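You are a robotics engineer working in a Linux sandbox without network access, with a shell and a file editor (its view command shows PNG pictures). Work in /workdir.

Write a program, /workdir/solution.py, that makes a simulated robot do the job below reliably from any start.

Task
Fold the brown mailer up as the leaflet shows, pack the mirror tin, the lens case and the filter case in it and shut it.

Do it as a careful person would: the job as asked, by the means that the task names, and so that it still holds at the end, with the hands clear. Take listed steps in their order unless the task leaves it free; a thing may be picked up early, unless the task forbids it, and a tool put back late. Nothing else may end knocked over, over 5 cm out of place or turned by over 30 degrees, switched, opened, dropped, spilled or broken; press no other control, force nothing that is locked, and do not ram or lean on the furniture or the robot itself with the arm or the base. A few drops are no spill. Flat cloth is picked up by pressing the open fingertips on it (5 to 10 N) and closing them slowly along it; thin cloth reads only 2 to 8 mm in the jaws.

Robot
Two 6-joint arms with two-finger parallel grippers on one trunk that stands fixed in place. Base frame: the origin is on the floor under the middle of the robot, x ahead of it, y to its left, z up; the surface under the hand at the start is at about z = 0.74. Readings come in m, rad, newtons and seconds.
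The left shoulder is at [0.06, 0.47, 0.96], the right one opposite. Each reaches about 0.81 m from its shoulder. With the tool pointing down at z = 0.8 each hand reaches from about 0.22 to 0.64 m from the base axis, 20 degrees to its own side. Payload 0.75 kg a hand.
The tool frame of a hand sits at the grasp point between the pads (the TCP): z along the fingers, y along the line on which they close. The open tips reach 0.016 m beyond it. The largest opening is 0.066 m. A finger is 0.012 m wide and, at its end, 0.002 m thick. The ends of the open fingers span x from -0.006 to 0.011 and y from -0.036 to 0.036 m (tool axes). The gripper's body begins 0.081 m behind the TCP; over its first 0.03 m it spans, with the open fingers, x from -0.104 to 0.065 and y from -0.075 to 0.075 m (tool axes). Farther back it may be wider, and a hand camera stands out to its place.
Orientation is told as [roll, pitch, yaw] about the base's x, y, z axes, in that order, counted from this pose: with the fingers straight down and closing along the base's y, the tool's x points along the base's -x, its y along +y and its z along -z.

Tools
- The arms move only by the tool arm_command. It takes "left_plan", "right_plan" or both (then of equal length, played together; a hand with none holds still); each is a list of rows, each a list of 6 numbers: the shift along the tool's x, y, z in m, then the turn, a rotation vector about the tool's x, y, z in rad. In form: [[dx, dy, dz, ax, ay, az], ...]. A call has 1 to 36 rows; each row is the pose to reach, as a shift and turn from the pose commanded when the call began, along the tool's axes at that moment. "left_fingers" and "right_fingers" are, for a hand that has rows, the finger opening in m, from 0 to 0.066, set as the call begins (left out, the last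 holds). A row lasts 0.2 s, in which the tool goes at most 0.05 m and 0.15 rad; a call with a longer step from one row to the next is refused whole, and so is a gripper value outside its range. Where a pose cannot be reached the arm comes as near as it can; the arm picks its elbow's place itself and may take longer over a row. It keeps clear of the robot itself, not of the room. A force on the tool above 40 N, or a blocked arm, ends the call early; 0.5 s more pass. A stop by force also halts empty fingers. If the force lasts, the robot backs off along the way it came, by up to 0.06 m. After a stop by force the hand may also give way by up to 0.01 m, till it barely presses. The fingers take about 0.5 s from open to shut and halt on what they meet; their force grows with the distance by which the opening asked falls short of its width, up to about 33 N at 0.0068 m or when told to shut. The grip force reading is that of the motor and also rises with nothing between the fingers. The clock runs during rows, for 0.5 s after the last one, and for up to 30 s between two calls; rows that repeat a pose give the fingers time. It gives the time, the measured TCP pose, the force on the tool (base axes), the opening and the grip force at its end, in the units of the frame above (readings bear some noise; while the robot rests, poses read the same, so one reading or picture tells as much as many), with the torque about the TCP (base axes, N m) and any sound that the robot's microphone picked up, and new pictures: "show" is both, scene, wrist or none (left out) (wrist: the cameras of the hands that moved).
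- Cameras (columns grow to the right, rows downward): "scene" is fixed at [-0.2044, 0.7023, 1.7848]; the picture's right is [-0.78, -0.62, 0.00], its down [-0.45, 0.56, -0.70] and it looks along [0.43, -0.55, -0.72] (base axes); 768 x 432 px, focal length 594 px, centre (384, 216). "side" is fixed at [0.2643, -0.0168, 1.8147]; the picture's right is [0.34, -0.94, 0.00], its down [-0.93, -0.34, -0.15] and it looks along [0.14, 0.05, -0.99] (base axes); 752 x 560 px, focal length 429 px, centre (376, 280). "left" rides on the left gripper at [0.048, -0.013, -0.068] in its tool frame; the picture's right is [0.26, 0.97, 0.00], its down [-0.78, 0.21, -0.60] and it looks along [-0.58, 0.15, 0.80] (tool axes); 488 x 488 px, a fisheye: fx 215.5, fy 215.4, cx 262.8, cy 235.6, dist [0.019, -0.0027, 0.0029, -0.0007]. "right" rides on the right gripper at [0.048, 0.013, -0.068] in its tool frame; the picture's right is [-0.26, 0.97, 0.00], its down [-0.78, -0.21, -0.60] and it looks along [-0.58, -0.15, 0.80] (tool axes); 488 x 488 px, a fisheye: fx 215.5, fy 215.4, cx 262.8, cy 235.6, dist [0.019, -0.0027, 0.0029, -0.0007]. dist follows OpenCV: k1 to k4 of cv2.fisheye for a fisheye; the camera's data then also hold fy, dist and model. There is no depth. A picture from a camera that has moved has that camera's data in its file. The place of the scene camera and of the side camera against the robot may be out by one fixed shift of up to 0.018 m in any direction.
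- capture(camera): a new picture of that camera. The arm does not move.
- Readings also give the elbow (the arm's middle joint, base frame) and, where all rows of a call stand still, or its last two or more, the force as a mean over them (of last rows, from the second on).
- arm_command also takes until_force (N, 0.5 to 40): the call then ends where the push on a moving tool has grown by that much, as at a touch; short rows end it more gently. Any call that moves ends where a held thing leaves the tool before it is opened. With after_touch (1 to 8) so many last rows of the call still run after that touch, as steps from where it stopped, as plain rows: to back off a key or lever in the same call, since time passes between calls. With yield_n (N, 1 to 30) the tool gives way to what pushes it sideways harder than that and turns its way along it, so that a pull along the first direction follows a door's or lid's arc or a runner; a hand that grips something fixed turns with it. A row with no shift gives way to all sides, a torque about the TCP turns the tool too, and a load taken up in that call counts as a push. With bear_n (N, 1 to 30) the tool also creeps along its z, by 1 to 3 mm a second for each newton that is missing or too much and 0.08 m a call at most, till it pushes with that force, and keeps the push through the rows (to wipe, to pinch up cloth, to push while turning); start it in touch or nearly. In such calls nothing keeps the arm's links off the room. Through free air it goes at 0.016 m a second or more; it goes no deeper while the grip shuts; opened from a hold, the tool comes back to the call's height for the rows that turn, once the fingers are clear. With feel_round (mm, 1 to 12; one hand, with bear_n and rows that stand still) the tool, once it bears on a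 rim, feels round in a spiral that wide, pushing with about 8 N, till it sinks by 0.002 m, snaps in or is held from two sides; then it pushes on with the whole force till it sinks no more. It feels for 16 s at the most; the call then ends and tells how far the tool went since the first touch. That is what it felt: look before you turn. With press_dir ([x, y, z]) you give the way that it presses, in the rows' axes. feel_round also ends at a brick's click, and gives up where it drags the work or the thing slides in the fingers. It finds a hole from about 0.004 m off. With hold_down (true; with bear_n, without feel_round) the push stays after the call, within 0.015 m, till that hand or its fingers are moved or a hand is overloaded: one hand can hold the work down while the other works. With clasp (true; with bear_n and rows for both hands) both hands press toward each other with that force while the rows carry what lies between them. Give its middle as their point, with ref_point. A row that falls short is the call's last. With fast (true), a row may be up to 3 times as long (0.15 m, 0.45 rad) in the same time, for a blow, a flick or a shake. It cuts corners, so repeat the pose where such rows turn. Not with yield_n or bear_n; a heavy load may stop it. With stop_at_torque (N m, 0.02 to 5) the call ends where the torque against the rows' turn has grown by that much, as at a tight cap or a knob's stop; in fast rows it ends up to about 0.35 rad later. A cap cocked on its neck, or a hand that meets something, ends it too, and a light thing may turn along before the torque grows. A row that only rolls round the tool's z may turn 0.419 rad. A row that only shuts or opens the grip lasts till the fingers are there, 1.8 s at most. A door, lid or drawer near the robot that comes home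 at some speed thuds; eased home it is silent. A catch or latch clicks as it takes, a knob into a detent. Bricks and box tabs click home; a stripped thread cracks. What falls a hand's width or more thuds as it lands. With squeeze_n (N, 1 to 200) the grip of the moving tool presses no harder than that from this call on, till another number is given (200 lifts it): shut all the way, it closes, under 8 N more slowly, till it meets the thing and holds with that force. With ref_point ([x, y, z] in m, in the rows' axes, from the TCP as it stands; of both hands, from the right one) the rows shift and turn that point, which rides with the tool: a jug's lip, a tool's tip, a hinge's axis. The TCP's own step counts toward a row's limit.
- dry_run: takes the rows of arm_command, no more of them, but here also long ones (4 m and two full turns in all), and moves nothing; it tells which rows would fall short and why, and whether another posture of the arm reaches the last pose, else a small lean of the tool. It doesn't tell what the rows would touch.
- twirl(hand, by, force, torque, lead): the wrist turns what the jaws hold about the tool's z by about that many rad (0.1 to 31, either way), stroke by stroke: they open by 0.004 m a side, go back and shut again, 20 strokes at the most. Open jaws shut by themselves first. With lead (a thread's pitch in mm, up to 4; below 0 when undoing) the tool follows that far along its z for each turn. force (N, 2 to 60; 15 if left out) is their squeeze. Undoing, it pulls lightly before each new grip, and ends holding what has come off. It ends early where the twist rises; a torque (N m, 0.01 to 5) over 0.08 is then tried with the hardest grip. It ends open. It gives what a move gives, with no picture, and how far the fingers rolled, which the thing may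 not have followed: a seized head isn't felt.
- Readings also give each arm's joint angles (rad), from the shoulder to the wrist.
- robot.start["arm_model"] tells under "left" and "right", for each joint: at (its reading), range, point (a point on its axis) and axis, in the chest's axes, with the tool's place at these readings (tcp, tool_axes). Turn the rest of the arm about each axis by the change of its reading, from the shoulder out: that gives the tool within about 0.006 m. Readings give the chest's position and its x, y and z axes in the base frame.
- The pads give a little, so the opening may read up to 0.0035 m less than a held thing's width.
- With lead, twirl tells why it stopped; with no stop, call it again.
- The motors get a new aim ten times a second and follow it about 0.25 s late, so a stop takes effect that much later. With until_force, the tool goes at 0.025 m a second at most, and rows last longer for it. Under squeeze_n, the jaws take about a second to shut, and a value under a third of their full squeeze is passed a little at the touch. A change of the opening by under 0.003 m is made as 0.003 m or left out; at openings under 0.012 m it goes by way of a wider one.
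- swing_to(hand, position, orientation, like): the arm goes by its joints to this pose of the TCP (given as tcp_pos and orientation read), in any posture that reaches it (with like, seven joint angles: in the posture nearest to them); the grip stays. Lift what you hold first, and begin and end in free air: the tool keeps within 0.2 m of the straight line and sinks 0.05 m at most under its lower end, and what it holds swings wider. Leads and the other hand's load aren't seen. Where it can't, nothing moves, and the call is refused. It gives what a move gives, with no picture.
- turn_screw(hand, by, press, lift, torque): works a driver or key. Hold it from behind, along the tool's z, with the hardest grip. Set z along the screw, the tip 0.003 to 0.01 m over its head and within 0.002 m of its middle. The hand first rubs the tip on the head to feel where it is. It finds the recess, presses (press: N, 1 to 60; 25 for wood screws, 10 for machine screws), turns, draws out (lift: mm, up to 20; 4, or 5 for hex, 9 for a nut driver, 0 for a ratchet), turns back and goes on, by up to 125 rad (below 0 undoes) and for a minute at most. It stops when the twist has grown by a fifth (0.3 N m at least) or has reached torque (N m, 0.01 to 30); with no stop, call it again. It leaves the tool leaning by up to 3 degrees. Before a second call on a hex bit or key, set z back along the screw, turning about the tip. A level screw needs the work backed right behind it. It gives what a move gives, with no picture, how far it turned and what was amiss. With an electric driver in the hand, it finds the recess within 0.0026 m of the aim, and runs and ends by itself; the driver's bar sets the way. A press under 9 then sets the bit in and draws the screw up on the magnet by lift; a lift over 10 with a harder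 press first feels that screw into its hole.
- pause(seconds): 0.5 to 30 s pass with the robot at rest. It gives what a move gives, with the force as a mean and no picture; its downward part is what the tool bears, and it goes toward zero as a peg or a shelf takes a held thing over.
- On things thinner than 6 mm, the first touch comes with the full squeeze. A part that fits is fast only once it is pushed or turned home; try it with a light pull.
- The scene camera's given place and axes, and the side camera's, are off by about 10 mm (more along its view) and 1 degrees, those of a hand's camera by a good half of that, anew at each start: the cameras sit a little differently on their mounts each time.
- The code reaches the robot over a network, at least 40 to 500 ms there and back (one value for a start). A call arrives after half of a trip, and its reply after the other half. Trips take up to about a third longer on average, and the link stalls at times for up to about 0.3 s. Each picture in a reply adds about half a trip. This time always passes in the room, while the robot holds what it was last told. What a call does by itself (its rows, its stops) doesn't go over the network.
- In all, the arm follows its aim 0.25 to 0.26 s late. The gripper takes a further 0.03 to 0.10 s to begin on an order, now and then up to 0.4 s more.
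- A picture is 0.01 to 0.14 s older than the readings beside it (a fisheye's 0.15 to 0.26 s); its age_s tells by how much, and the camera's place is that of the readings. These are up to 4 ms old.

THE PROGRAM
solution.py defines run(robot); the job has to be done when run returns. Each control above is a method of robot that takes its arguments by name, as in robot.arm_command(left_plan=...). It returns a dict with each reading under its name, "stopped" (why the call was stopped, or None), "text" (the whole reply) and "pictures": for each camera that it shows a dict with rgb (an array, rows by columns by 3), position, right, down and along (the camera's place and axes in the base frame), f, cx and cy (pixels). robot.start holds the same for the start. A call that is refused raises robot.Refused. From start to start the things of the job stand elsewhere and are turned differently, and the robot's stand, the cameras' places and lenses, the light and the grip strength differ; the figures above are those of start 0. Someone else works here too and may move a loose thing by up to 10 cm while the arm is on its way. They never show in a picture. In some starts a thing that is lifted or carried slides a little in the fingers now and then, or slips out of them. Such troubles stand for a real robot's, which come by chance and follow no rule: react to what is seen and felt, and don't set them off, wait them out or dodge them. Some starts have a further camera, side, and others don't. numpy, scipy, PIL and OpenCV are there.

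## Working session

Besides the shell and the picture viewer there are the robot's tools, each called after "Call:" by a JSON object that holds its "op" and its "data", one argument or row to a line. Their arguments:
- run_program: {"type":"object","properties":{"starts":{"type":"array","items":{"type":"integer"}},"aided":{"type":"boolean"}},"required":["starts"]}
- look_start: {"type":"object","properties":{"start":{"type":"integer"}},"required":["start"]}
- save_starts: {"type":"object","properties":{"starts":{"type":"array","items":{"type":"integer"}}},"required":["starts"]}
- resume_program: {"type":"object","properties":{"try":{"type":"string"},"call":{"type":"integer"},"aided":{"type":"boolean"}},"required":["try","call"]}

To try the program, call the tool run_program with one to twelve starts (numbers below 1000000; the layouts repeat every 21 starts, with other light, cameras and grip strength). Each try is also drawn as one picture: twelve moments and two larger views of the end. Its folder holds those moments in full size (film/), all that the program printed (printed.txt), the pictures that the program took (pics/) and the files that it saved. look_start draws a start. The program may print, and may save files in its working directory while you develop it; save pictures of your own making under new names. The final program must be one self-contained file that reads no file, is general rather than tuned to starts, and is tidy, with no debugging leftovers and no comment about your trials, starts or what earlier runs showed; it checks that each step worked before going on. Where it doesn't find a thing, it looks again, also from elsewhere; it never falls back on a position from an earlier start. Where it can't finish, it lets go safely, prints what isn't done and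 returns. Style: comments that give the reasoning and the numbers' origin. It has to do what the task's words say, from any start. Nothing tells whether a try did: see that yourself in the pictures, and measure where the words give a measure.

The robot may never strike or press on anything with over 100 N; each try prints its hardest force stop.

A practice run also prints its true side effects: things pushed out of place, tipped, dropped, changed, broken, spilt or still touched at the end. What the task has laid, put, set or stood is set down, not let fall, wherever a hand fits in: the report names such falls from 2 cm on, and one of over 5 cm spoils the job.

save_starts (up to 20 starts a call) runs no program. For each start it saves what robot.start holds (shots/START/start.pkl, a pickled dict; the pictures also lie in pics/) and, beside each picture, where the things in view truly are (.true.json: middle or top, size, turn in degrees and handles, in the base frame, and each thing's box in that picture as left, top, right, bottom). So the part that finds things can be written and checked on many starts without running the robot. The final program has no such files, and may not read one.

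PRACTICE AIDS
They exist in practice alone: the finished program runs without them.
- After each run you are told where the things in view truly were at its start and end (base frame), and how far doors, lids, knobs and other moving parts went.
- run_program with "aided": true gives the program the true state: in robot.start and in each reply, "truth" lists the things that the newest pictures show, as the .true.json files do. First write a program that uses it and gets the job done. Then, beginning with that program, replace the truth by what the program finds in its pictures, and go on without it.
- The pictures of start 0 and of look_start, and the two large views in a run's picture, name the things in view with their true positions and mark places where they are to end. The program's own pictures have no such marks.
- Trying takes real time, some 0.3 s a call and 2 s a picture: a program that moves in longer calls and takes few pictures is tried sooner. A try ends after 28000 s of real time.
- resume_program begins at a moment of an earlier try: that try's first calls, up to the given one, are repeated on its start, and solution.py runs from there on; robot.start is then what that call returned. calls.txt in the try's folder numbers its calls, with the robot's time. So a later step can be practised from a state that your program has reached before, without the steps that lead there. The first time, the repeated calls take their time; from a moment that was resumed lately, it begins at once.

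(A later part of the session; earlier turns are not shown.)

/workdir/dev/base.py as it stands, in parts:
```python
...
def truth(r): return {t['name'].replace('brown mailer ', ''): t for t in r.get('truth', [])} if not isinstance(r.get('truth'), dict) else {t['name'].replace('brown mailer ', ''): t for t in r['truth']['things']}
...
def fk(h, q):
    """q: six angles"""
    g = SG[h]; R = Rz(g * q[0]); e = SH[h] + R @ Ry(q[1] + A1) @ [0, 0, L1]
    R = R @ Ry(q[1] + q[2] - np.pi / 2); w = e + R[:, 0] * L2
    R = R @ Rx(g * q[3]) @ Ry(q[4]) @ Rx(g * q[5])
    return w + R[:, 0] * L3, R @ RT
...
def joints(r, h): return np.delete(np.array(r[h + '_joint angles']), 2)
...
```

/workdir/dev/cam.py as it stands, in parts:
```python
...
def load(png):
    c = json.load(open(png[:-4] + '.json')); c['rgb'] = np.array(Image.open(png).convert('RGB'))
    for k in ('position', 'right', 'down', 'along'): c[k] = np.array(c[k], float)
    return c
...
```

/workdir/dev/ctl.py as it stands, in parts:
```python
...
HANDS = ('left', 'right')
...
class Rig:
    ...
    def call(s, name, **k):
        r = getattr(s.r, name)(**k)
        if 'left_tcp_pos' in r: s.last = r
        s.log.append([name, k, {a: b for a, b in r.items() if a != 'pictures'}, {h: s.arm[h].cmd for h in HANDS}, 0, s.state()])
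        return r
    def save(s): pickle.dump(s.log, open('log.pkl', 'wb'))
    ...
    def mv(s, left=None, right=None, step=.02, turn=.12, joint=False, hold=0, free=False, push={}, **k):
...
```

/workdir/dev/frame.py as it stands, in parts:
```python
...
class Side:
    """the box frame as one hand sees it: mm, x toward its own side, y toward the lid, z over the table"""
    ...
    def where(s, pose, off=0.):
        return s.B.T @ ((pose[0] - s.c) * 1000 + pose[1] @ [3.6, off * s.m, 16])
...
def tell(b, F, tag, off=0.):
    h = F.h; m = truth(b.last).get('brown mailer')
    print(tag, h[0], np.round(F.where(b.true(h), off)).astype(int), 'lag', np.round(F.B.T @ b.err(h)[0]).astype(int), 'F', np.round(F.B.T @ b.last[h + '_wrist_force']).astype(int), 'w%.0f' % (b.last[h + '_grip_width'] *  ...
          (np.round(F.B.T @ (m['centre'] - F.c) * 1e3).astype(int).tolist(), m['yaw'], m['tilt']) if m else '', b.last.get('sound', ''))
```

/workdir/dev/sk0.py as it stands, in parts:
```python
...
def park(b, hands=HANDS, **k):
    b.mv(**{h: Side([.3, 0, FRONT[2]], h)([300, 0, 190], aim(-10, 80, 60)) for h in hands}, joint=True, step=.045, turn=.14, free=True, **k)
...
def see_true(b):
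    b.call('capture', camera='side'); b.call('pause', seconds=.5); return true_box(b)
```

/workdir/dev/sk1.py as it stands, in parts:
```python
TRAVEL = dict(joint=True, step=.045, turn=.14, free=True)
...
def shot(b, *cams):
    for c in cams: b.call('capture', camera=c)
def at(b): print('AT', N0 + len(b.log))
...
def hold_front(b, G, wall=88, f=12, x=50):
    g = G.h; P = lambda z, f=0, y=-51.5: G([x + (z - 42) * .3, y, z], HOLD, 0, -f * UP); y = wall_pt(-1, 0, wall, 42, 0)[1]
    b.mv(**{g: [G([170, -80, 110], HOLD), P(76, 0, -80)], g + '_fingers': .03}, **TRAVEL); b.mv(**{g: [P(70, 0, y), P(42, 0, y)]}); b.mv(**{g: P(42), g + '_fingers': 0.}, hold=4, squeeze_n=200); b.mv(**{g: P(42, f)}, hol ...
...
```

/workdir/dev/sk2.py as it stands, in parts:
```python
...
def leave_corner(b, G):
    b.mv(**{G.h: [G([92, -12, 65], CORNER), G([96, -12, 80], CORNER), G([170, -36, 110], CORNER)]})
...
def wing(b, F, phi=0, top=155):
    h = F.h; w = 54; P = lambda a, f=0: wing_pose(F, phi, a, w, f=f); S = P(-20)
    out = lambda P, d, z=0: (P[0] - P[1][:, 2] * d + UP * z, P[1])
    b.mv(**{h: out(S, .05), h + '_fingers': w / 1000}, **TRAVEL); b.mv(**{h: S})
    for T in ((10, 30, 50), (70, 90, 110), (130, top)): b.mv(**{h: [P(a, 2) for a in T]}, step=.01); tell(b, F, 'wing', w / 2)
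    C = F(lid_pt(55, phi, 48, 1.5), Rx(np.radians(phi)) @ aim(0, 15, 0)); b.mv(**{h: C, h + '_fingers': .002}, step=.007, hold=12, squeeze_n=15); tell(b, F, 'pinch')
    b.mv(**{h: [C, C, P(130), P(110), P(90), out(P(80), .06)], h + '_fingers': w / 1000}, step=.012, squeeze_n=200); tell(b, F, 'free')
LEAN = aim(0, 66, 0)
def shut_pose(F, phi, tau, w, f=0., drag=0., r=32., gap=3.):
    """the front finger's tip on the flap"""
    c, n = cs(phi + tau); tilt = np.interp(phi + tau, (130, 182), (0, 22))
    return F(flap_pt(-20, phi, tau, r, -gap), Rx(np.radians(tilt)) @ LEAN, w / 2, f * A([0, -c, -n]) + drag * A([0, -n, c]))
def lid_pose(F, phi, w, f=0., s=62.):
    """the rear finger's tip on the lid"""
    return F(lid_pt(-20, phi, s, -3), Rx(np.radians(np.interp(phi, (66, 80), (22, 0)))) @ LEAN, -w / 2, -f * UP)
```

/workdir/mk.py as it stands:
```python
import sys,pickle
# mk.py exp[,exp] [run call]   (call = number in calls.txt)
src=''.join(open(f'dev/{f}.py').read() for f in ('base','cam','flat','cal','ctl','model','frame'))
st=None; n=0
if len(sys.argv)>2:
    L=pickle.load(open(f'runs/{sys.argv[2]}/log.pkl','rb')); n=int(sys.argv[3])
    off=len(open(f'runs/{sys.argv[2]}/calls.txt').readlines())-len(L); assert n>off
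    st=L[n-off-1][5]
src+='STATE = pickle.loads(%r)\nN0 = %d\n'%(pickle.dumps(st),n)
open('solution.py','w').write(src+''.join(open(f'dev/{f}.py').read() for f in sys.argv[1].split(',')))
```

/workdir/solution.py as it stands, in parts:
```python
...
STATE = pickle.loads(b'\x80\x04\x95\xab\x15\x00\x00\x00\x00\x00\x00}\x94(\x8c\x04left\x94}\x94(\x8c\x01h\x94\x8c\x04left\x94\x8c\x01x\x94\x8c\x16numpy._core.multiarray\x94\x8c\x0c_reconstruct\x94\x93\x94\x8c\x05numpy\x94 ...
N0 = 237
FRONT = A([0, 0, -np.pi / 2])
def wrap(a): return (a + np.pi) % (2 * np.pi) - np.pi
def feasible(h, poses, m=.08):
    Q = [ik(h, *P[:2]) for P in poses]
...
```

```bash
cd /workdir
cat > dev/e.py <<'E'
def run(robot):
    b = Rig(robot, STATE); see = lambda: see_true(b)
    def sides():
        box = see(); S = {h: Side(box, h) for h in HANDS}; S['right'].c[2] -= .002; return S['left'], S['right']
    try:
        F, G = sides(); h = F.h; w = 46
        P = lambda *a, **k: shut_pose(F, *a, **k)
        b.mv(**{h: [F([170, 10, 215], LEAN), P(0, 10, w, gap=12)], h + '_fingers': w / 1000}, **TRAVEL)
        for W in ([(0, 49, 0, 0), (0, 68, 1.5, 0), (3, 84, 3, 0)], [(14, 88, 3, .5), (25, 90, 3, .5)], [(35, 92, 3, .8), (45, 95, 3.5, .8)], [(48, 106, 4.5, 1), (50, 118, 5, 2)], [(55, 118, 5, 2), (60, 118, 5, 2)], [(67, 116, 4.5, 2)]):
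            b.mv(**{h: [P(p, t, w, f, d) for p, t, f, d in W]}, step=.008); tell(b, F, 'shut%d' % W[-1][0], w / 2)
        at(b)
        b.mv(**{h: lid_pose(F, 69, 60, 3), h + '_fingers': .06}, hold=2); tell(b, F, 'open', -30)
        b.mv(**{h: [lid_pose(F, p, 60, f) for p, f in ((75, 4), (82, 4), (88, 5), (90, 8))]}, step=.006); tell(b, F, 'down', -30); at(b)
        b.mv(**{h: lid_pose(F, 90, 60, 8)}, hold=10); b.mv(**{h: [lid_pose(F, 90, 60), F([25, -40, 130], LEAN)]}); tell(b, F, 'up', -30)
        leave_corner(b, G); park(b); b.call('pause', seconds=5); shot(b, 'side', 'scene'); b.call('pause', seconds=.5); tell(b, F, 'end')
        print([l for r in b.log for l in r[2].get('text', '').split('\n') if 'heard' in l])
    finally: b.save()
E
python3 mk.py sk0,sk1,sk2,e 047_start9 283
```

```text
(no output)
```

Call:
{"op": "resume_program", "data": {
  "try": "047_start9",
  "call": 283,
  "aided": true
}}

```text
start 9: the program ran to its end; ended at 588 s after 19 calls; force stops 0; side effects: none; picture: runs/048_start9/film.png
truly, at the start (base frame, m): brown mailer middle [0.367, 0.065, 0.741], turned -97.0 degrees; mirror tin middle [0.365, 0.356, 0.748], turned 42.0 degrees; brown mailer inside top [0.371, 0.064, 0.743], turned -97.0 degrees; lens case middle [0.554, 0.258, 0.748], turned -77.0 degrees; filter case middle [0.257, -0.204, 0.748], turned 59.0 degrees; brown mailer right wall top middle [0.349, -0.089, 0.741], turned to -0.0 degrees (shut 90.0, open 0.0); brown mailer right outer wall middle [0.352, -0.057, 0.741], turned to -0.0 degrees (shut 90.0, open 0.0); brown mailer right inner wall middle [0.345, -0.12, 0.741], turned to -0.0 degrees (shut 90.0, open 0.0); brown mailer right front ear middle [0.275, -0.037,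 0.741], turned to -0.0 degrees (shut 90.0, open 0.0); brown mailer right back ear middle [0.432, -0.056, 0.741], turned to 0.0 degrees (shut 90.0, open 0.0); brown mailer right lid wing middle [0.513, -0.056, 0.741], turned to 0.0 degrees (shut 90.0, open 0.0); brown mailer front wall middle [0.287, 0.074, 0.741], turned to 0.0 degrees (shut 90.0, open 0.0); brown mailer back wall middle [0.447, 0.055, 0.741], turned to -0.0 degrees (shut 90.0, open 0.0); brown mailer left inner wall middle [0.389, 0.25, 0.741], turned to -0.0 degrees (shut 90.0, open 0.0); brown mailer left wall top middle [0.385, 0.219, 0.741], turned to -0.0 degrees (shut 90.0, open 0.0); brown mailer lid middle [0.525, 0.046, 0.741], turned to -0.0 degrees (shut 90.0, open 0.0)
truly, at the end (base frame, m): brown mailer middle [0.397, 0.029, 0.741], turned -94.0 degrees; mirror tin middle [0.365, 0.356, 0.748], turned 42.0 degrees; brown mailer inside top [0.401, 0.029, 0.743], turned -94.0 degrees; lens case middle [0.554, 0.258, 0.748], turned -77.0 degrees; filter case middle [0.362, -0.379, 0.748], turned 21.0 degrees; brown mailer left lid wing middle [0.4, 0.11, 0.814], turned to 93.3 degrees (shut 90.0, open 0.0); brown mailer left wall top middle [0.403, 0.119, 0.8], turned to 86.1 degrees (shut 90.0, open 0.0); brown mailer left front ear middle [0.374, 0.121, 0.769], turned to 89.5 degrees (shut 90.0, open 0.0); acetone dropper middle [0.265, -0.502, 0.785], turned -90.0 degrees; brown mailer left outer wall middle [0.403, 0.123, 0.771], turned to 89.5 degrees (shut 90.0, open 0.0); brown mailer left inner wall middle [0.402, 0.115, 0.772], turned to 93.2 degrees (shut 90.0, open 0.0); brown mailer tuck flap middle [0.344, 0.033, 0.858], turned to 46.7 degrees (shut 90.0, open 0.0); lens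 tissue pack middle [0.355, -0.523, 0.771], turned -90.0 degrees; brown mailer right wall top middle [0.391, -0.061, 0.8], turned to 81.2 degrees (shut 90.0, open 0.0); brown mailer right lid wing middle [0.389, -0.051, 0.814], turned to 92.8 degrees (shut 90.0, open 0.0); brown mailer right outer wall middle [0.391, -0.064, 0.771], turned to 89.6 degrees (shut 90.0, open 0.0)
truly, parts that move: brown mailer right wall top turns from 90 (shut) to 0 (open) degrees: -0 at the start, -0 to 82.5 on the way, 81.2 at the end; brown mailer right outer wall turns from 90 (shut) to 0 (open) degrees: -0 at the start, -0 to 90.4 on the way, 89.6 at the end; brown mailer right inner wall turns from 90 (shut) to 0 (open) degrees: -0 at the start, -0 to 98 on the way, 98 at the end; brown mailer right front ear turns from 90 (shut) to 0 (open) degrees: -0 at the start, -0 to -0 on the way, -0 at the end; brown mailer right back ear turns from 90 (shut) to 0 (open) degrees: 0 at the start, 0 to 90 on the way, 89.5 at the end; brown mailer right lid wing turns from 90 (shut) to 0 (open) degrees: 0 at the start, 0 to 172 on the way, 92.8 at the end; brown mailer front wall turns from 90 (shut) to 0 (open) degrees: 0 at the start, 0 to 91.3 on the way, 90.8 at the end; brown mailer back wall turns from 90 (shut) to 0 (open) degrees: -0 at the start, -0 to 91.3 on the way, 91.2 at the end
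shut3 l [-21  11 166] lag [-1 -3  3] F [-7  5  3] w46 bw=90 fw=90 llw=93 lwt=86 l=8 rbe=90 riw=98 rlw=93 row=90 rwt=82 tf=70 ([0, 0, 1], -87.0, 0) 
shut25 l [-22 -23 143] lag [-2 -2  4] F [-7  4  3] w46 bw=91 fw=90 llw=93 lwt=86 l=27 rbe=90 riw=98 rlw=93 row=90 rwt=82 tf=77 ([0, 0, 1], -87.0, 0) 
shut45 l [-22 -44 112] lag [-2 -2  4] F [-5  2  2] w46 bw=91 fw=90 llw=93 lwt=86 l=46 rbe=90 riw=98 rlw=93 row=90 rwt=82 tf=85 ([0, 0, 1], -87.0, 0) 
shut50 l [-22 -36  97] lag [-1 -1  4] F [-5 -2  3] w46 bw=90 fw=90 llw=93 lwt=86 l=52 rbe=90 riw=98 rlw=93 row=90 rwt=82 tf=112 ([0, 1, 1], -87.0, 0) 
shut60 l [-18 -31  78] lag [2 8 1] F [-1  0  5] w47 bw=91 fw=90 llw=93 lwt=86 l=60 rbe=90 riw=98 rlw=93 row=90 rwt=81 tf=97 ([2, 23, 1], -92.0, 0) 
shut67 l [-17 -36  66] lag [3 6 0] F [-1  0  4] w46 bw=91 fw=90 llw=93 lwt=86 l=70 rbe=90 riw=98 rlw=93 row=90 rwt=81 tf=87 ([2, 23, 1], -92.0, 0) 
AT 292
open l [-19  -6  83] lag [ 1  0 -1] F [ 1  0 -1] w60 bw=91 fw=90 llw=93 lwt=86 l=71 rbe=90 riw=98 rlw=93 row=90 rwt=81 tf=66 ([-1, 10, 2], -92.0, 0) 
down l [-20 -11  65] lag [0 0 3] F [ 3 -1 16] w59 bw=91 fw=90 llw=93 lwt=86 l=86 rbe=90 riw=98 rlw=93 row=90 rwt=81 tf=40 ([0, 8, 1], -91.0, 0) 
AT 294
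up l [ 25 -10 131] lag [0 0 1] F [-5  3 -1] w60 bw=91 fw=91 llw=93 lwt=86 l=50 rbe=90 riw=98 rlw=93 row=90 rwt=81 tf=47 ([18, 3, 1], -94.0, 0) 
end l [294 -79 191] lag [0 0 1] F [-1  4 -2] w60 lfe=90 liw=93 llw=93 low=90 lwt=86 riw=98 rlw=93 row=90 rwt=81 tf=47 ([18, 3, 1], -94.0, 0) 
[]
```

```bash
cd /workdir && cat > t24.py <<'E'
import sys
for f in ('base','cam','flat','cal','ctl','model','frame'): exec(open(f'dev/{f}.py').read())
run,h=sys.argv[1],sys.argv[2]
L=pickle.load(open(f'runs/{run}/log.pkl','rb'))
for l in L:
    r=l[2]
    if 'left_tcp_pos' not in r or 'brown mailer' not in truth(r): continue
    m=truth(r)['brown mailer']; F=Side([*m['centre'][:2],np.radians(m['yaw'])],h)
    print(np.round(F.where(fk(h,joints(r,h)+l[5][h]['x'][:6]))),np.round(F.B.T@r[h+'_wrist_force']),m['centre'],m['yaw'])
E
python3 t24.py 048_start9 right | head -12
```

```text
[ 94. -12.  59.] [ 2. -1. 18.] [0.395, 0.011, 0.741] -87.0
[ 94. -12.  58.] [ 2. -1. 16.] [0.395, 0.011, 0.741] -87.0
[ 94. -12.  58.] [ 1.  0. 16.] [0.395, 0.011, 0.741] -87.0
[ 94. -11.  58.] [ 2.  0. 17.] [0.395, 0.011, 0.741] -87.0
[ 94. -11.  58.] [ 2.  0. 17.] [0.395, 0.011, 0.741] -87.0
[ 95. -12.  58.] [ 2.  1. 16.] [0.396, 0.011, 0.741] -87.0
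[103. -31.  42.] [0. 1. 2.] [0.418, 0.014, 0.741] -92.0
[103. -31.  42.] [-1.  1.  1.] [0.418, 0.014, 0.741] -92.0
[100. -19.  42.] [0. 1. 1.] [0.405, 0.011, 0.742] -92.0
[100. -19.  42.] [-0.  1.  2.] [0.403, 0.011, 0.741] -91.0
[100. -21.  40.] [0. 0. 2.] [0.404, 0.011, 0.741] -91.0
[119.  -7.  40.] [ 1. -1.  0.] [0.397, 0.029, 0.741] -94.0
```

```bash
cd /workdir; ls; wc -l dev/*.py
```

```text
calib003.pkl
chk.py
dev
geom0.py
jl.py
lg.py
mk.py
mont.py
pics
runs
shots
showtruth.py
solution.py
start0
t1.py
t10.py
t11.py
t12.py
t13.py
t14.py
t15.py
t16.py
t17.py
t18.py
t19.py
t2.py
t20.py
t21.py
t22.py
t23.py
t24.py
t3.py
t4.py
t5.py
t6.py
t7.py
t8.py
t9.py
v
   96 dev/base.py
   76 dev/cal.py
   24 dev/cam.py
  116 dev/ctl.py
   17 dev/e.py
   20 dev/e1.py
   19 dev/e10.py
    4 dev/e11.py
   19 dev/e2.py
    5 dev/e3.py
   19 dev/e4.py
   10 dev/e5.py
   18 dev/e6.py
   12 dev/e7.py
   17 dev/e8.py
   13 dev/e9.py
    7 dev/f1.py
   51 dev/flat.py
   21 dev/frame.py
   43 dev/model.py
   49 dev/sk0.py
   86 dev/sk1.py
   35 dev/sk2.py
  777 total
```

```bash
cd /workdir; cat dev/base.py dev/ctl.py dev/frame.py
```

```text
import time, pickle, os
import numpy as np
from scipy.spatial.transform import Rotation as Rot
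np.set_printoptions(precision=4, suppress=True, linewidth=200)
R0 = np.diag([-1.0, 1.0, -1.0])
def rot_of(rpy): return Rot.from_euler('xyz', rpy).as_matrix() @ R0
def rpy_of(R): return Rot.from_matrix(R @ R0).as_euler('xyz')
def rv(v): return Rot.from_rotvec(v).as_matrix()
def logR(R): return Rot.from_matrix(R).as_rotvec()
def unit(v):
    v = np.asarray(v, float); return v / np.linalg.norm(v)
def axes(z, y):
    z = unit(z); y = np.asarray(y, float); y = unit(y - z * (y @ z))
    return np.column_stack([np.cross(y, z), y, z])
class Bot:
    def __init__(s, robot, cmd=None):
        s.r = robot; s.last = robot.start; s.log = []
        s.cmd = cmd or {h: s.pose(h) for h in ('left', 'right')}
    def pose(s, h): return np.array(s.last[h + '_tcp_pos']), rot_of(s.last[h + '_orientation'])
    def call(s, name, **k):
        t = time.time(); r = getattr(s.r, name)(**k)
        if 'left_tcp_pos' in r: s.last = r
        s.log.append((name, k, {a: b for a, b in r.items() if a != 'pictures'}, dict(s.cmd), time.time() - t))
        return r
    def save(s): pickle.dump(s.log, open('log.pkl', 'wb'))
    def go(s, left=None, right=None, step=0.03, turn=0.12, hold=0, **k):
        """left/right: lists of (p, R) waypoints of equal length"""
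        W = {h: w if isinstance(w, list) else [w] for h, w in (('left', left), ('right', right)) if w is not None}
        n = len(next(iter(W.values()))); P = {h: [] for h in W}; prev = {h: s.cmd[h] for h in W}
        for i in range(n):
            m = 1
            for h in W:
                p, R = W[h][i]
                m = max(m, int(np.ceil(np.linalg.norm(p - prev[h][0]) / step - 1e-6)), int(np.ceil(np.linalg.norm(logR(prev[h][1].T @ R)) / turn - 1e-6)))
            for h in W:
                p, R = W[h][i]; p = np.asarray(p, float); w = logR(prev[h][1].T @ R)
                P[h] += [(prev[h][0] + (p - prev[h][0]) * j / m, prev[h][1] @ rv(w * j / m)) for j in range(1, m + 1)]
                prev[h] = (p, R)
        for h in W: P[h] += [P[h][-1]] * hold
        N = len(next(iter(P.values())))
        for h in W:
            Q = [ik(h, *x) for x in P[h]]
            if any(q is None for q in Q): print('UNREACHABLE', h)
            elif min(q[4] for q in Q) < .15 or np.any(np.max(Q, 0) > QHI) or np.any(np.min(Q, 0) < QLO): print('RISKY', h, np.round(np.min(Q, 0), 2), np.round(np.max(Q, 0), 2))
        for a in range(0, N, 36):
            kk = dict(k)
            if a + 36 < N: kk.pop('show', None)
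            for h in W:
                p0, Rc = s.cmd[h]
                kk[h + '_plan'] = [[float(x) for x in np.r_[Rc.T @ (p - p0), logR(Rc.T @ R)]] for p, R in P[h][a:a + 36]]
                s.cmd[h] = P[h][a:a + 36][-1]
            r = s.call('arm_command', **kk)
            odd = [x for x in r['text'].split('\n') if 'short' in x or 'reach' in x]
            if odd: print('SHORT', len(s.log), odd)
            if r['stopped']:
                print('STOPPED', r['stopped']); break
        return r
    def err(s, h):
        p, R = s.pose(h); return (p - s.cmd[h][0]) * 1000, np.degrees(logR(R @ s.cmd[h][1].T))
    def rep(s, h, tag=''):
        e, a = s.err(h)
        print(tag, h, 't=%.1f' % s.last['time_s'], 'p', np.round(s.pose(h)[0] * 1000, 1), 'err', np.round(e, 1), np.round(a, 1), 'F', s.last[h + '_wrist_force'], 'w', s.last[h + '_grip_width'])
def truth(r): return {t['name'].replace('brown mailer ', ''): t for t in r.get('truth', [])} if not isinstance(r.get('truth'), dict) else {t['name'].replace('brown mailer ', ''): t for t in r['truth']['things']}
# ---- kinematics
SH = {'left': np.array([.06, .47, .96]), 'right': np.array([.06, -.47, .96])}
SG = {'left': -1.0, 'right': 1.0}
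L1, A1, L2, L3 = 0.30585, 0.1958, 0.3, 0.2
def Rx(a): c, s = np.cos(a), np.sin(a); return np.array([[1, 0, 0], [0, c, -s], [0, s, c]])
def Ry(a): c, s = np.cos(a), np.sin(a); return np.array([[c, 0, s], [0, 1, 0], [-s, 0, c]])
def Rz(a): c, s = np.cos(a), np.sin(a); return np.array([[c, -s, 0], [s, c, 0], [0, 0, 1]])
RT = np.array([[0, 0, 1.], [0, 1, 0], [-1, 0, 0]])
def fk(h, q):
    """q: six angles"""
    g = SG[h]; R = Rz(g * q[0]); e = SH[h] + R @ Ry(q[1] + A1) @ [0, 0, L1]
    R = R @ Ry(q[1] + q[2] - np.pi / 2); w = e + R[:, 0] * L2
    R = R @ Rx(g * q[3]) @ Ry(q[4]) @ Rx(g * q[5])
    return w + R[:, 0] * L3, R @ RT
def ik(h, p, R, flip=False):
    g = SG[h]; d = p - R[:, 2] * L3 - SH[h]; r = np.hypot(d[0], d[1]); D = np.linalg.norm(d)
    if D > L1 + L2: return None
    az = np.arctan2(d[1], d[0]); a = np.arccos((L1**2 + D * D - L2**2) / (2 * L1 * D)); b = np.arccos((L2**2 + D * D - L1**2) / (2 * L2 * D))
    el = np.arctan2(d[2], r); q1 = np.pi / 2 - el - a - A1; fp = b - el
    M = (Rz(az) @ Ry(fp)).T @ R @ RT.T
    q4 = np.arccos(np.clip(M[0, 0], -1, 1)); q3 = np.arctan2(M[1, 0], -M[2, 0]); q5 = np.arctan2(M[0, 1], M[0, 2])
    if flip: q4 = -q4; q3 -= np.pi * np.sign(q3); q5 -= np.pi * np.sign(q5)
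    return np.array([g * az, q1, fp - q1 + np.pi / 2, g * q3, q4, g * q5])
QLO = np.array([-3.054, -1.815, .035, -3.054, -1.83, -3.054]); QHI = np.array([3.054, 1.2217, 3.1067, 3.054, 2.199, 3.054])
def ok(h, p, R, m=0.05):
    q = ik(h, p, R); return q is not None and np.all(q > QLO + m) and np.all(q < QHI - m)
def joints(r, h): return np.delete(np.array(r[h + '_joint angles']), 2)
def jac(h, q):
    g = SG[h]; R = Rz(g * q[0]); e = SH[h] + R @ Ry(q[1] + A1) @ [0, 0, L1]
    R2 = R @ Ry(q[1] + q[2] - np.pi / 2); w = e + R2[:, 0] * L2
    R3 = R2 @ Rx(g * q[3]); x = (R3 @ Ry(q[4]))[:, 0]
    ax = np.array([[0, 0, g], R[:, 1], R[:, 1], g * R2[:, 0], R3[:, 1], g * x])
    return np.vstack([np.cross(ax, w + x * L3 - np.array([SH[h], SH[h], e, w, w, w])).T, ax.T])
import re
HANDS = ('left', 'right')
STIFF = A([160., 250, 250, 100, 150, 100])
class Arm:
    def __init__(s, h):
        s.h = h; s.x = np.zeros(12); s.cmd = None; s.goal = None; s.side = np.zeros(6); s.bias = np.zeros(6); s.obs = []; s.push = np.zeros(3)
    def slack(s, q):
        """(middle, half width) of the lag of each joint"""
        J = jac(s.h, q); R = fk(s.h, q)[1]
        g = J[2] + np.cross(J[3:].T, -.13 * R[:, 2])[:, 2]
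        return s.bias + np.radians(A([0, 0, .33, 0, 0, 0]) - A([0, 3., 0, 6.5, 5.3, 0]) * g), np.radians([.17, .3 + 1.8 * abs(g[1]), .45, .25, .27, .25])
    add = Cal.add
class Rig:
    def __init__(s, robot, state=None):
        s.r = robot; s.last = robot.start; s.log = []; s.arm = {h: Arm(h) for h in HANDS}; s.extra = {}
        if state:
            for h in HANDS: s.arm[h].__dict__.update(state[h])
            s.extra = state['extra']
    def state(s):
        return pickle.loads(pickle.dumps(dict({h: s.arm[h].__dict__ for h in HANDS}, extra=s.extra)))
    def call(s, name, **k):
        r = getattr(s.r, name)(**k)
        if 'left_tcp_pos' in r: s.last = r
        s.log.append([name, k, {a: b for a, b in r.items() if a != 'pictures'}, {h: s.arm[h].cmd for h in HANDS}, 0, s.state()])
        return r
    def save(s): pickle.dump(s.log, open('log.pkl', 'wb'))
    def q(s, h): return joints(s.last, h)
    def pose(s, h): return np.array(s.last[h + '_tcp_pos']), rot_of(s.last[h + '_orientation'])
    def true(s, h): return fk(h, s.q(h) + s.arm[h].x[:6])
    def err(s, h):
        p, R = s.true(h); g = s.arm[h].goal; return (p - g[0]) * 1000, np.degrees(logR(R @ g[1].T))
    def swing(s, h, p, R):
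        a = s.arm[h]; a.cmd = (A(p, float), R); a.goal = fk(h, ik(h, *a.cmd) + a.x[:6])
        return s.call('swing_to', hand=h, position=[float(v) for v in p], orientation=[float(v) for v in rpy_of(R)])
    def path(s, h, w, joint, step, turn):
        a = s.arm[h]; prev = a.goal; out = []
        for p, R, *_ in w:
            p = A(p, float)
            if joint:
                q0, q1 = ik(h, *prev), ik(h, p, R); f = lambda u, q0=q0, q1=q1: fk(h, q0 + (q1 - q0) * u)
            else:
                f = lambda u, prev=prev, p=p, d=logR(prev[1].T @ R): (prev[0] + (p - prev[0]) * u, prev[1] @ rv(d * u))
            S = [f(u) for u in np.linspace(0, 1, 5)]
            n = max(sum(np.linalg.norm(b[0] - c[0]) for b, c in zip(S, S[1:])) / step, sum(np.linalg.norm(logR(b[1].T @ c[1])) for b, c in zip(S, S[1:])) / turn)
            out.append((f, max(1, int(np.ceil(n - 1e-6))))); prev = (p, R)
        return out
    def mv(s, left=None, right=None, step=.02, turn=.12, joint=False, hold=0, free=False, push={}, **k):
        W = {h: w if isinstance(w, list) else [w] for h, w in zip(HANDS, (left, right)) if w is not None}
        legs = {h: s.path(h, W[h], joint, step, turn) for h in W}; U = {}
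        counts = np.max([[n for f, n in legs[h]] for h in W], 0)
        for h in W:
            a = s.arm[h]; q = s.q(h); u = ik(h, *a.cmd); mid, half = a.slack(q); side = np.clip((u + mid - q) / half, -1, 1); U[h] = [u]
            for (f, _), n, w in zip(legs[h], counts, W[h]):
                f0 = a.push; a.push = A(w[2] if len(w) > 2 else push.get(h, (0, 0, 0)), float)
                for i in range(1, n + 1):
                    q1 = ik(h, *f(i / n))
                    if q1 is None: raise ValueError('out of reach %s %s' % (h, f(i / n)[0]))
                    q1 = q1 - a.x[:6]; side = np.clip(side + (q1 - q) / np.radians(.06), -1, 1); q = q1
                    give = jac(h, q)[:3].T @ (f0 + (a.push - f0) * i / n) / STIFF
                    mid, half = a.slack(q); U[h].append(q - mid + half * side + give)
            Q = A(U[h])
            if Q[:, 4].min() < .12 or np.any(Q.max(0) > QHI) or np.any(Q.min(0) < QLO): print('RISKY', h, np.round(Q.min(0), 2), np.round(Q.max(0), 2))
            a.goal = (A(W[h][-1][0], float), W[h][-1][1]); a.side = side
        P = {h: [] for h in W}
        for i in range(sum(counts)):
            m = 1
            for h in W:
                (p0, Ra), (p1, Rb) = fk(h, U[h][i]), fk(h, U[h][i + 1])
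                m = max(m, int(np.ceil(np.linalg.norm(p1 - p0) / .047)), int(np.ceil(np.linalg.norm(logR(Ra.T @ Rb)) / .142)))
            for h in W: P[h] += [fk(h, U[h][i] + (U[h][i + 1] - U[h][i]) * j / m) for j in range(1, m + 1)]
        for h in W: P[h] += [P[h][-1]] * hold
        r = s.play(P, k)
        if free:
            for h in W:
                a = s.arm[h]; e = s.q(h) + a.x[:6] - ik(h, *a.goal); a.bias += .35 * np.clip(e, -.01, .01) * (abs(a.side) > .99)
            s.log[-1][5] = s.state()
        return r
    def play(s, P, k):
        while True:
            kk = dict(k); n = min(36, len(next(iter(P.values()))))
            if n < len(next(iter(P.values()))): kk.pop('show', None)
            before = {h: s.arm[h].cmd for h in HANDS}
            for h in P:
                p0, Rc = before[h]; s.arm[h].cmd = P[h][n - 1]
                kk[h + '_plan'] = [[float(x) for x in np.r_[Rc.T @ (p - p0), logR(Rc.T @ R)]] for p, R in P[h][:n]]
            r = s.call('arm_command', **kk)
            odd = [x for x in r['text'].split('\n') if 'short' in x or 'reach' in x]
            if r['stopped'] and 'held thing' in r['stopped']:
                m = re.search(r'row (\d+)', r['stopped']); n = min(int(m.group(1)), n) - 1 if m else n - 1; print('(left the tool)')
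                P = {h: P[h][n:] if h in P else [before[h]] * len(next(iter(P.values()))[n:]) for h in HANDS}
                for h in HANDS:
                    s.arm[h].cmd = p0, Ra = s.pose(h); p1, Rb = P[h][0]; P[h] = [((p0 + p1) / 2, Ra @ rv(logR(Ra.T @ Rb) / 2))] + P[h]
                continue
            if odd or r['stopped']: s.save(); raise RuntimeError('%d %s %s' % (len(s.log), odd, r['stopped']))
            P = {h: P[h][n:] for h in P}
            if not len(next(iter(P.values()))): return r
    def calibrate(s, c0, yaw):
        park = {'left': (A([.3, .38, 1.0]), R0), 'right': (A([.3, -.38, 1.0]), R0)}
        for h in HANDS: s.swing(h, *park[h])
        B = Rz(yaw); c0 = A([c0[0], c0[1], .743])
        for h in ('right', 'left'):
            for az, tilt, roll, d in ((1.0, .2, -1.2, .13), (1.7, .7, -1.2, .13), (1.7, .7, 0, .13), (1.2, .25, 0, .13), (.2, .4, .8, .13)):
                az *= SG[h]; R = Rz(az) @ Ry(-tilt) @ Rz(roll * SG[h]) @ R0
                p = c0 + [.02, 0, 0] - R[:, 2] * d + R[:, 0] * .02; p[1] += -SG[h] * .04 - c0[1]
                r = s.mv(**{h: (p, R)}, hold=1, show='wrist', joint=True, step=.04, free=True); print(np.round(s.err(h)[0], 1), np.round(np.degrees(s.q(h) + s.arm[h].x[:6] - ik(h, *s.arm[h].goal)), 1))
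                c = r['pictures'][h]; p, R = campose(c)
                p1, R1, I = fit_flat(c, B.T @ (p - c0), B.T @ R)
                s.arm[h].add(h, joints(r, h), p, R, c0 + B @ p1, B @ R1); s.arm[h].goal = s.true(h)
            s.mv(**{h: park[h]}, joint=True, step=.04, free=True); print(h, np.round(np.degrees(s.arm[h].x[:6]), 1), np.round(s.arm[h].x[6:9] * 1e3, 1), np.round(np.degrees(s.arm[h].bias), 1))
def box_frame(b):
    T = truth(b.last); m = T['brown mailer']; c = A(m['centre']); yaw = np.radians(m['yaw'])
    return Frame(c, yaw)
def chisel(out, e, k=1):
    """open hand whose lower finger (side -k) points inward (against out, deg in the blank frame) at elevation e"""
    o = np.r_[cs(out), 0]; c, s = cs(e)
    return axes(-o * c - [0, 0, s], k * (-o * s + [0, 0, c]))
OTHER = {'left': 'right', 'right': 'left'}
def aim(az, el, roll=0.):
    """tool axes: the wrist lies toward az (deg), el over the table; roll 0 has the fisheye beneath"""
    (ca, sa), (ce, se) = cs(az), cs(el)
    z = -A([ce * ca, ce * sa, se]); x = A([se * ca, se * sa, -ce])
    return np.column_stack([x, np.cross(z, x), z]) @ Rz(np.radians(roll))
class Side:
    """the box frame as one hand sees it: mm, x toward its own side, y toward the lid, z over the table"""
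    def __init__(s, box, h):
        s.h = h; s.c = A([box[0], box[1], .74]); s.m = SG[h]; s.B = Rz(box[2]) @ np.diag([s.m, 1, 1])
    def __call__(s, p, R, off=0., push=(0, 0, 0)):
        """off: the fingertip meant lies so far along the tool's y"""
        return s.c + s.B @ (A(p, float) - R @ [3.6, off, 16]) / 1000, s.B @ R @ np.diag([1, s.m, 1]), s.B @ A(push, float)
    def where(s, pose, off=0.):
        return s.B.T @ ((pose[0] - s.c) * 1000 + pose[1] @ [3.6, off * s.m, 16])
def true_box(b):
    m = truth(b.last)['brown mailer']; return A([m['centre'][0], m['centre'][1], np.radians(m['yaw'])])
def tell(b, F, tag, off=0.):
    h = F.h; m = truth(b.last).get('brown mailer')
    print(tag, h[0], np.round(F.where(b.true(h), off)).astype(int), 'lag', np.round(F.B.T @ b.err(h)[0]).astype(int), 'F', np.round(F.B.T @ b.last[h + '_wrist_force']).astype(int), 'w%.0f' % (b.last[h + '_grip_width'] * 1e3), angles(b.last),
          (np.round(F.B.T @ (m['centre'] - F.c) * 1e3).astype(int).tolist(), m['yaw'], m['tilt']) if m else '', b.last.get('sound', ''))
```

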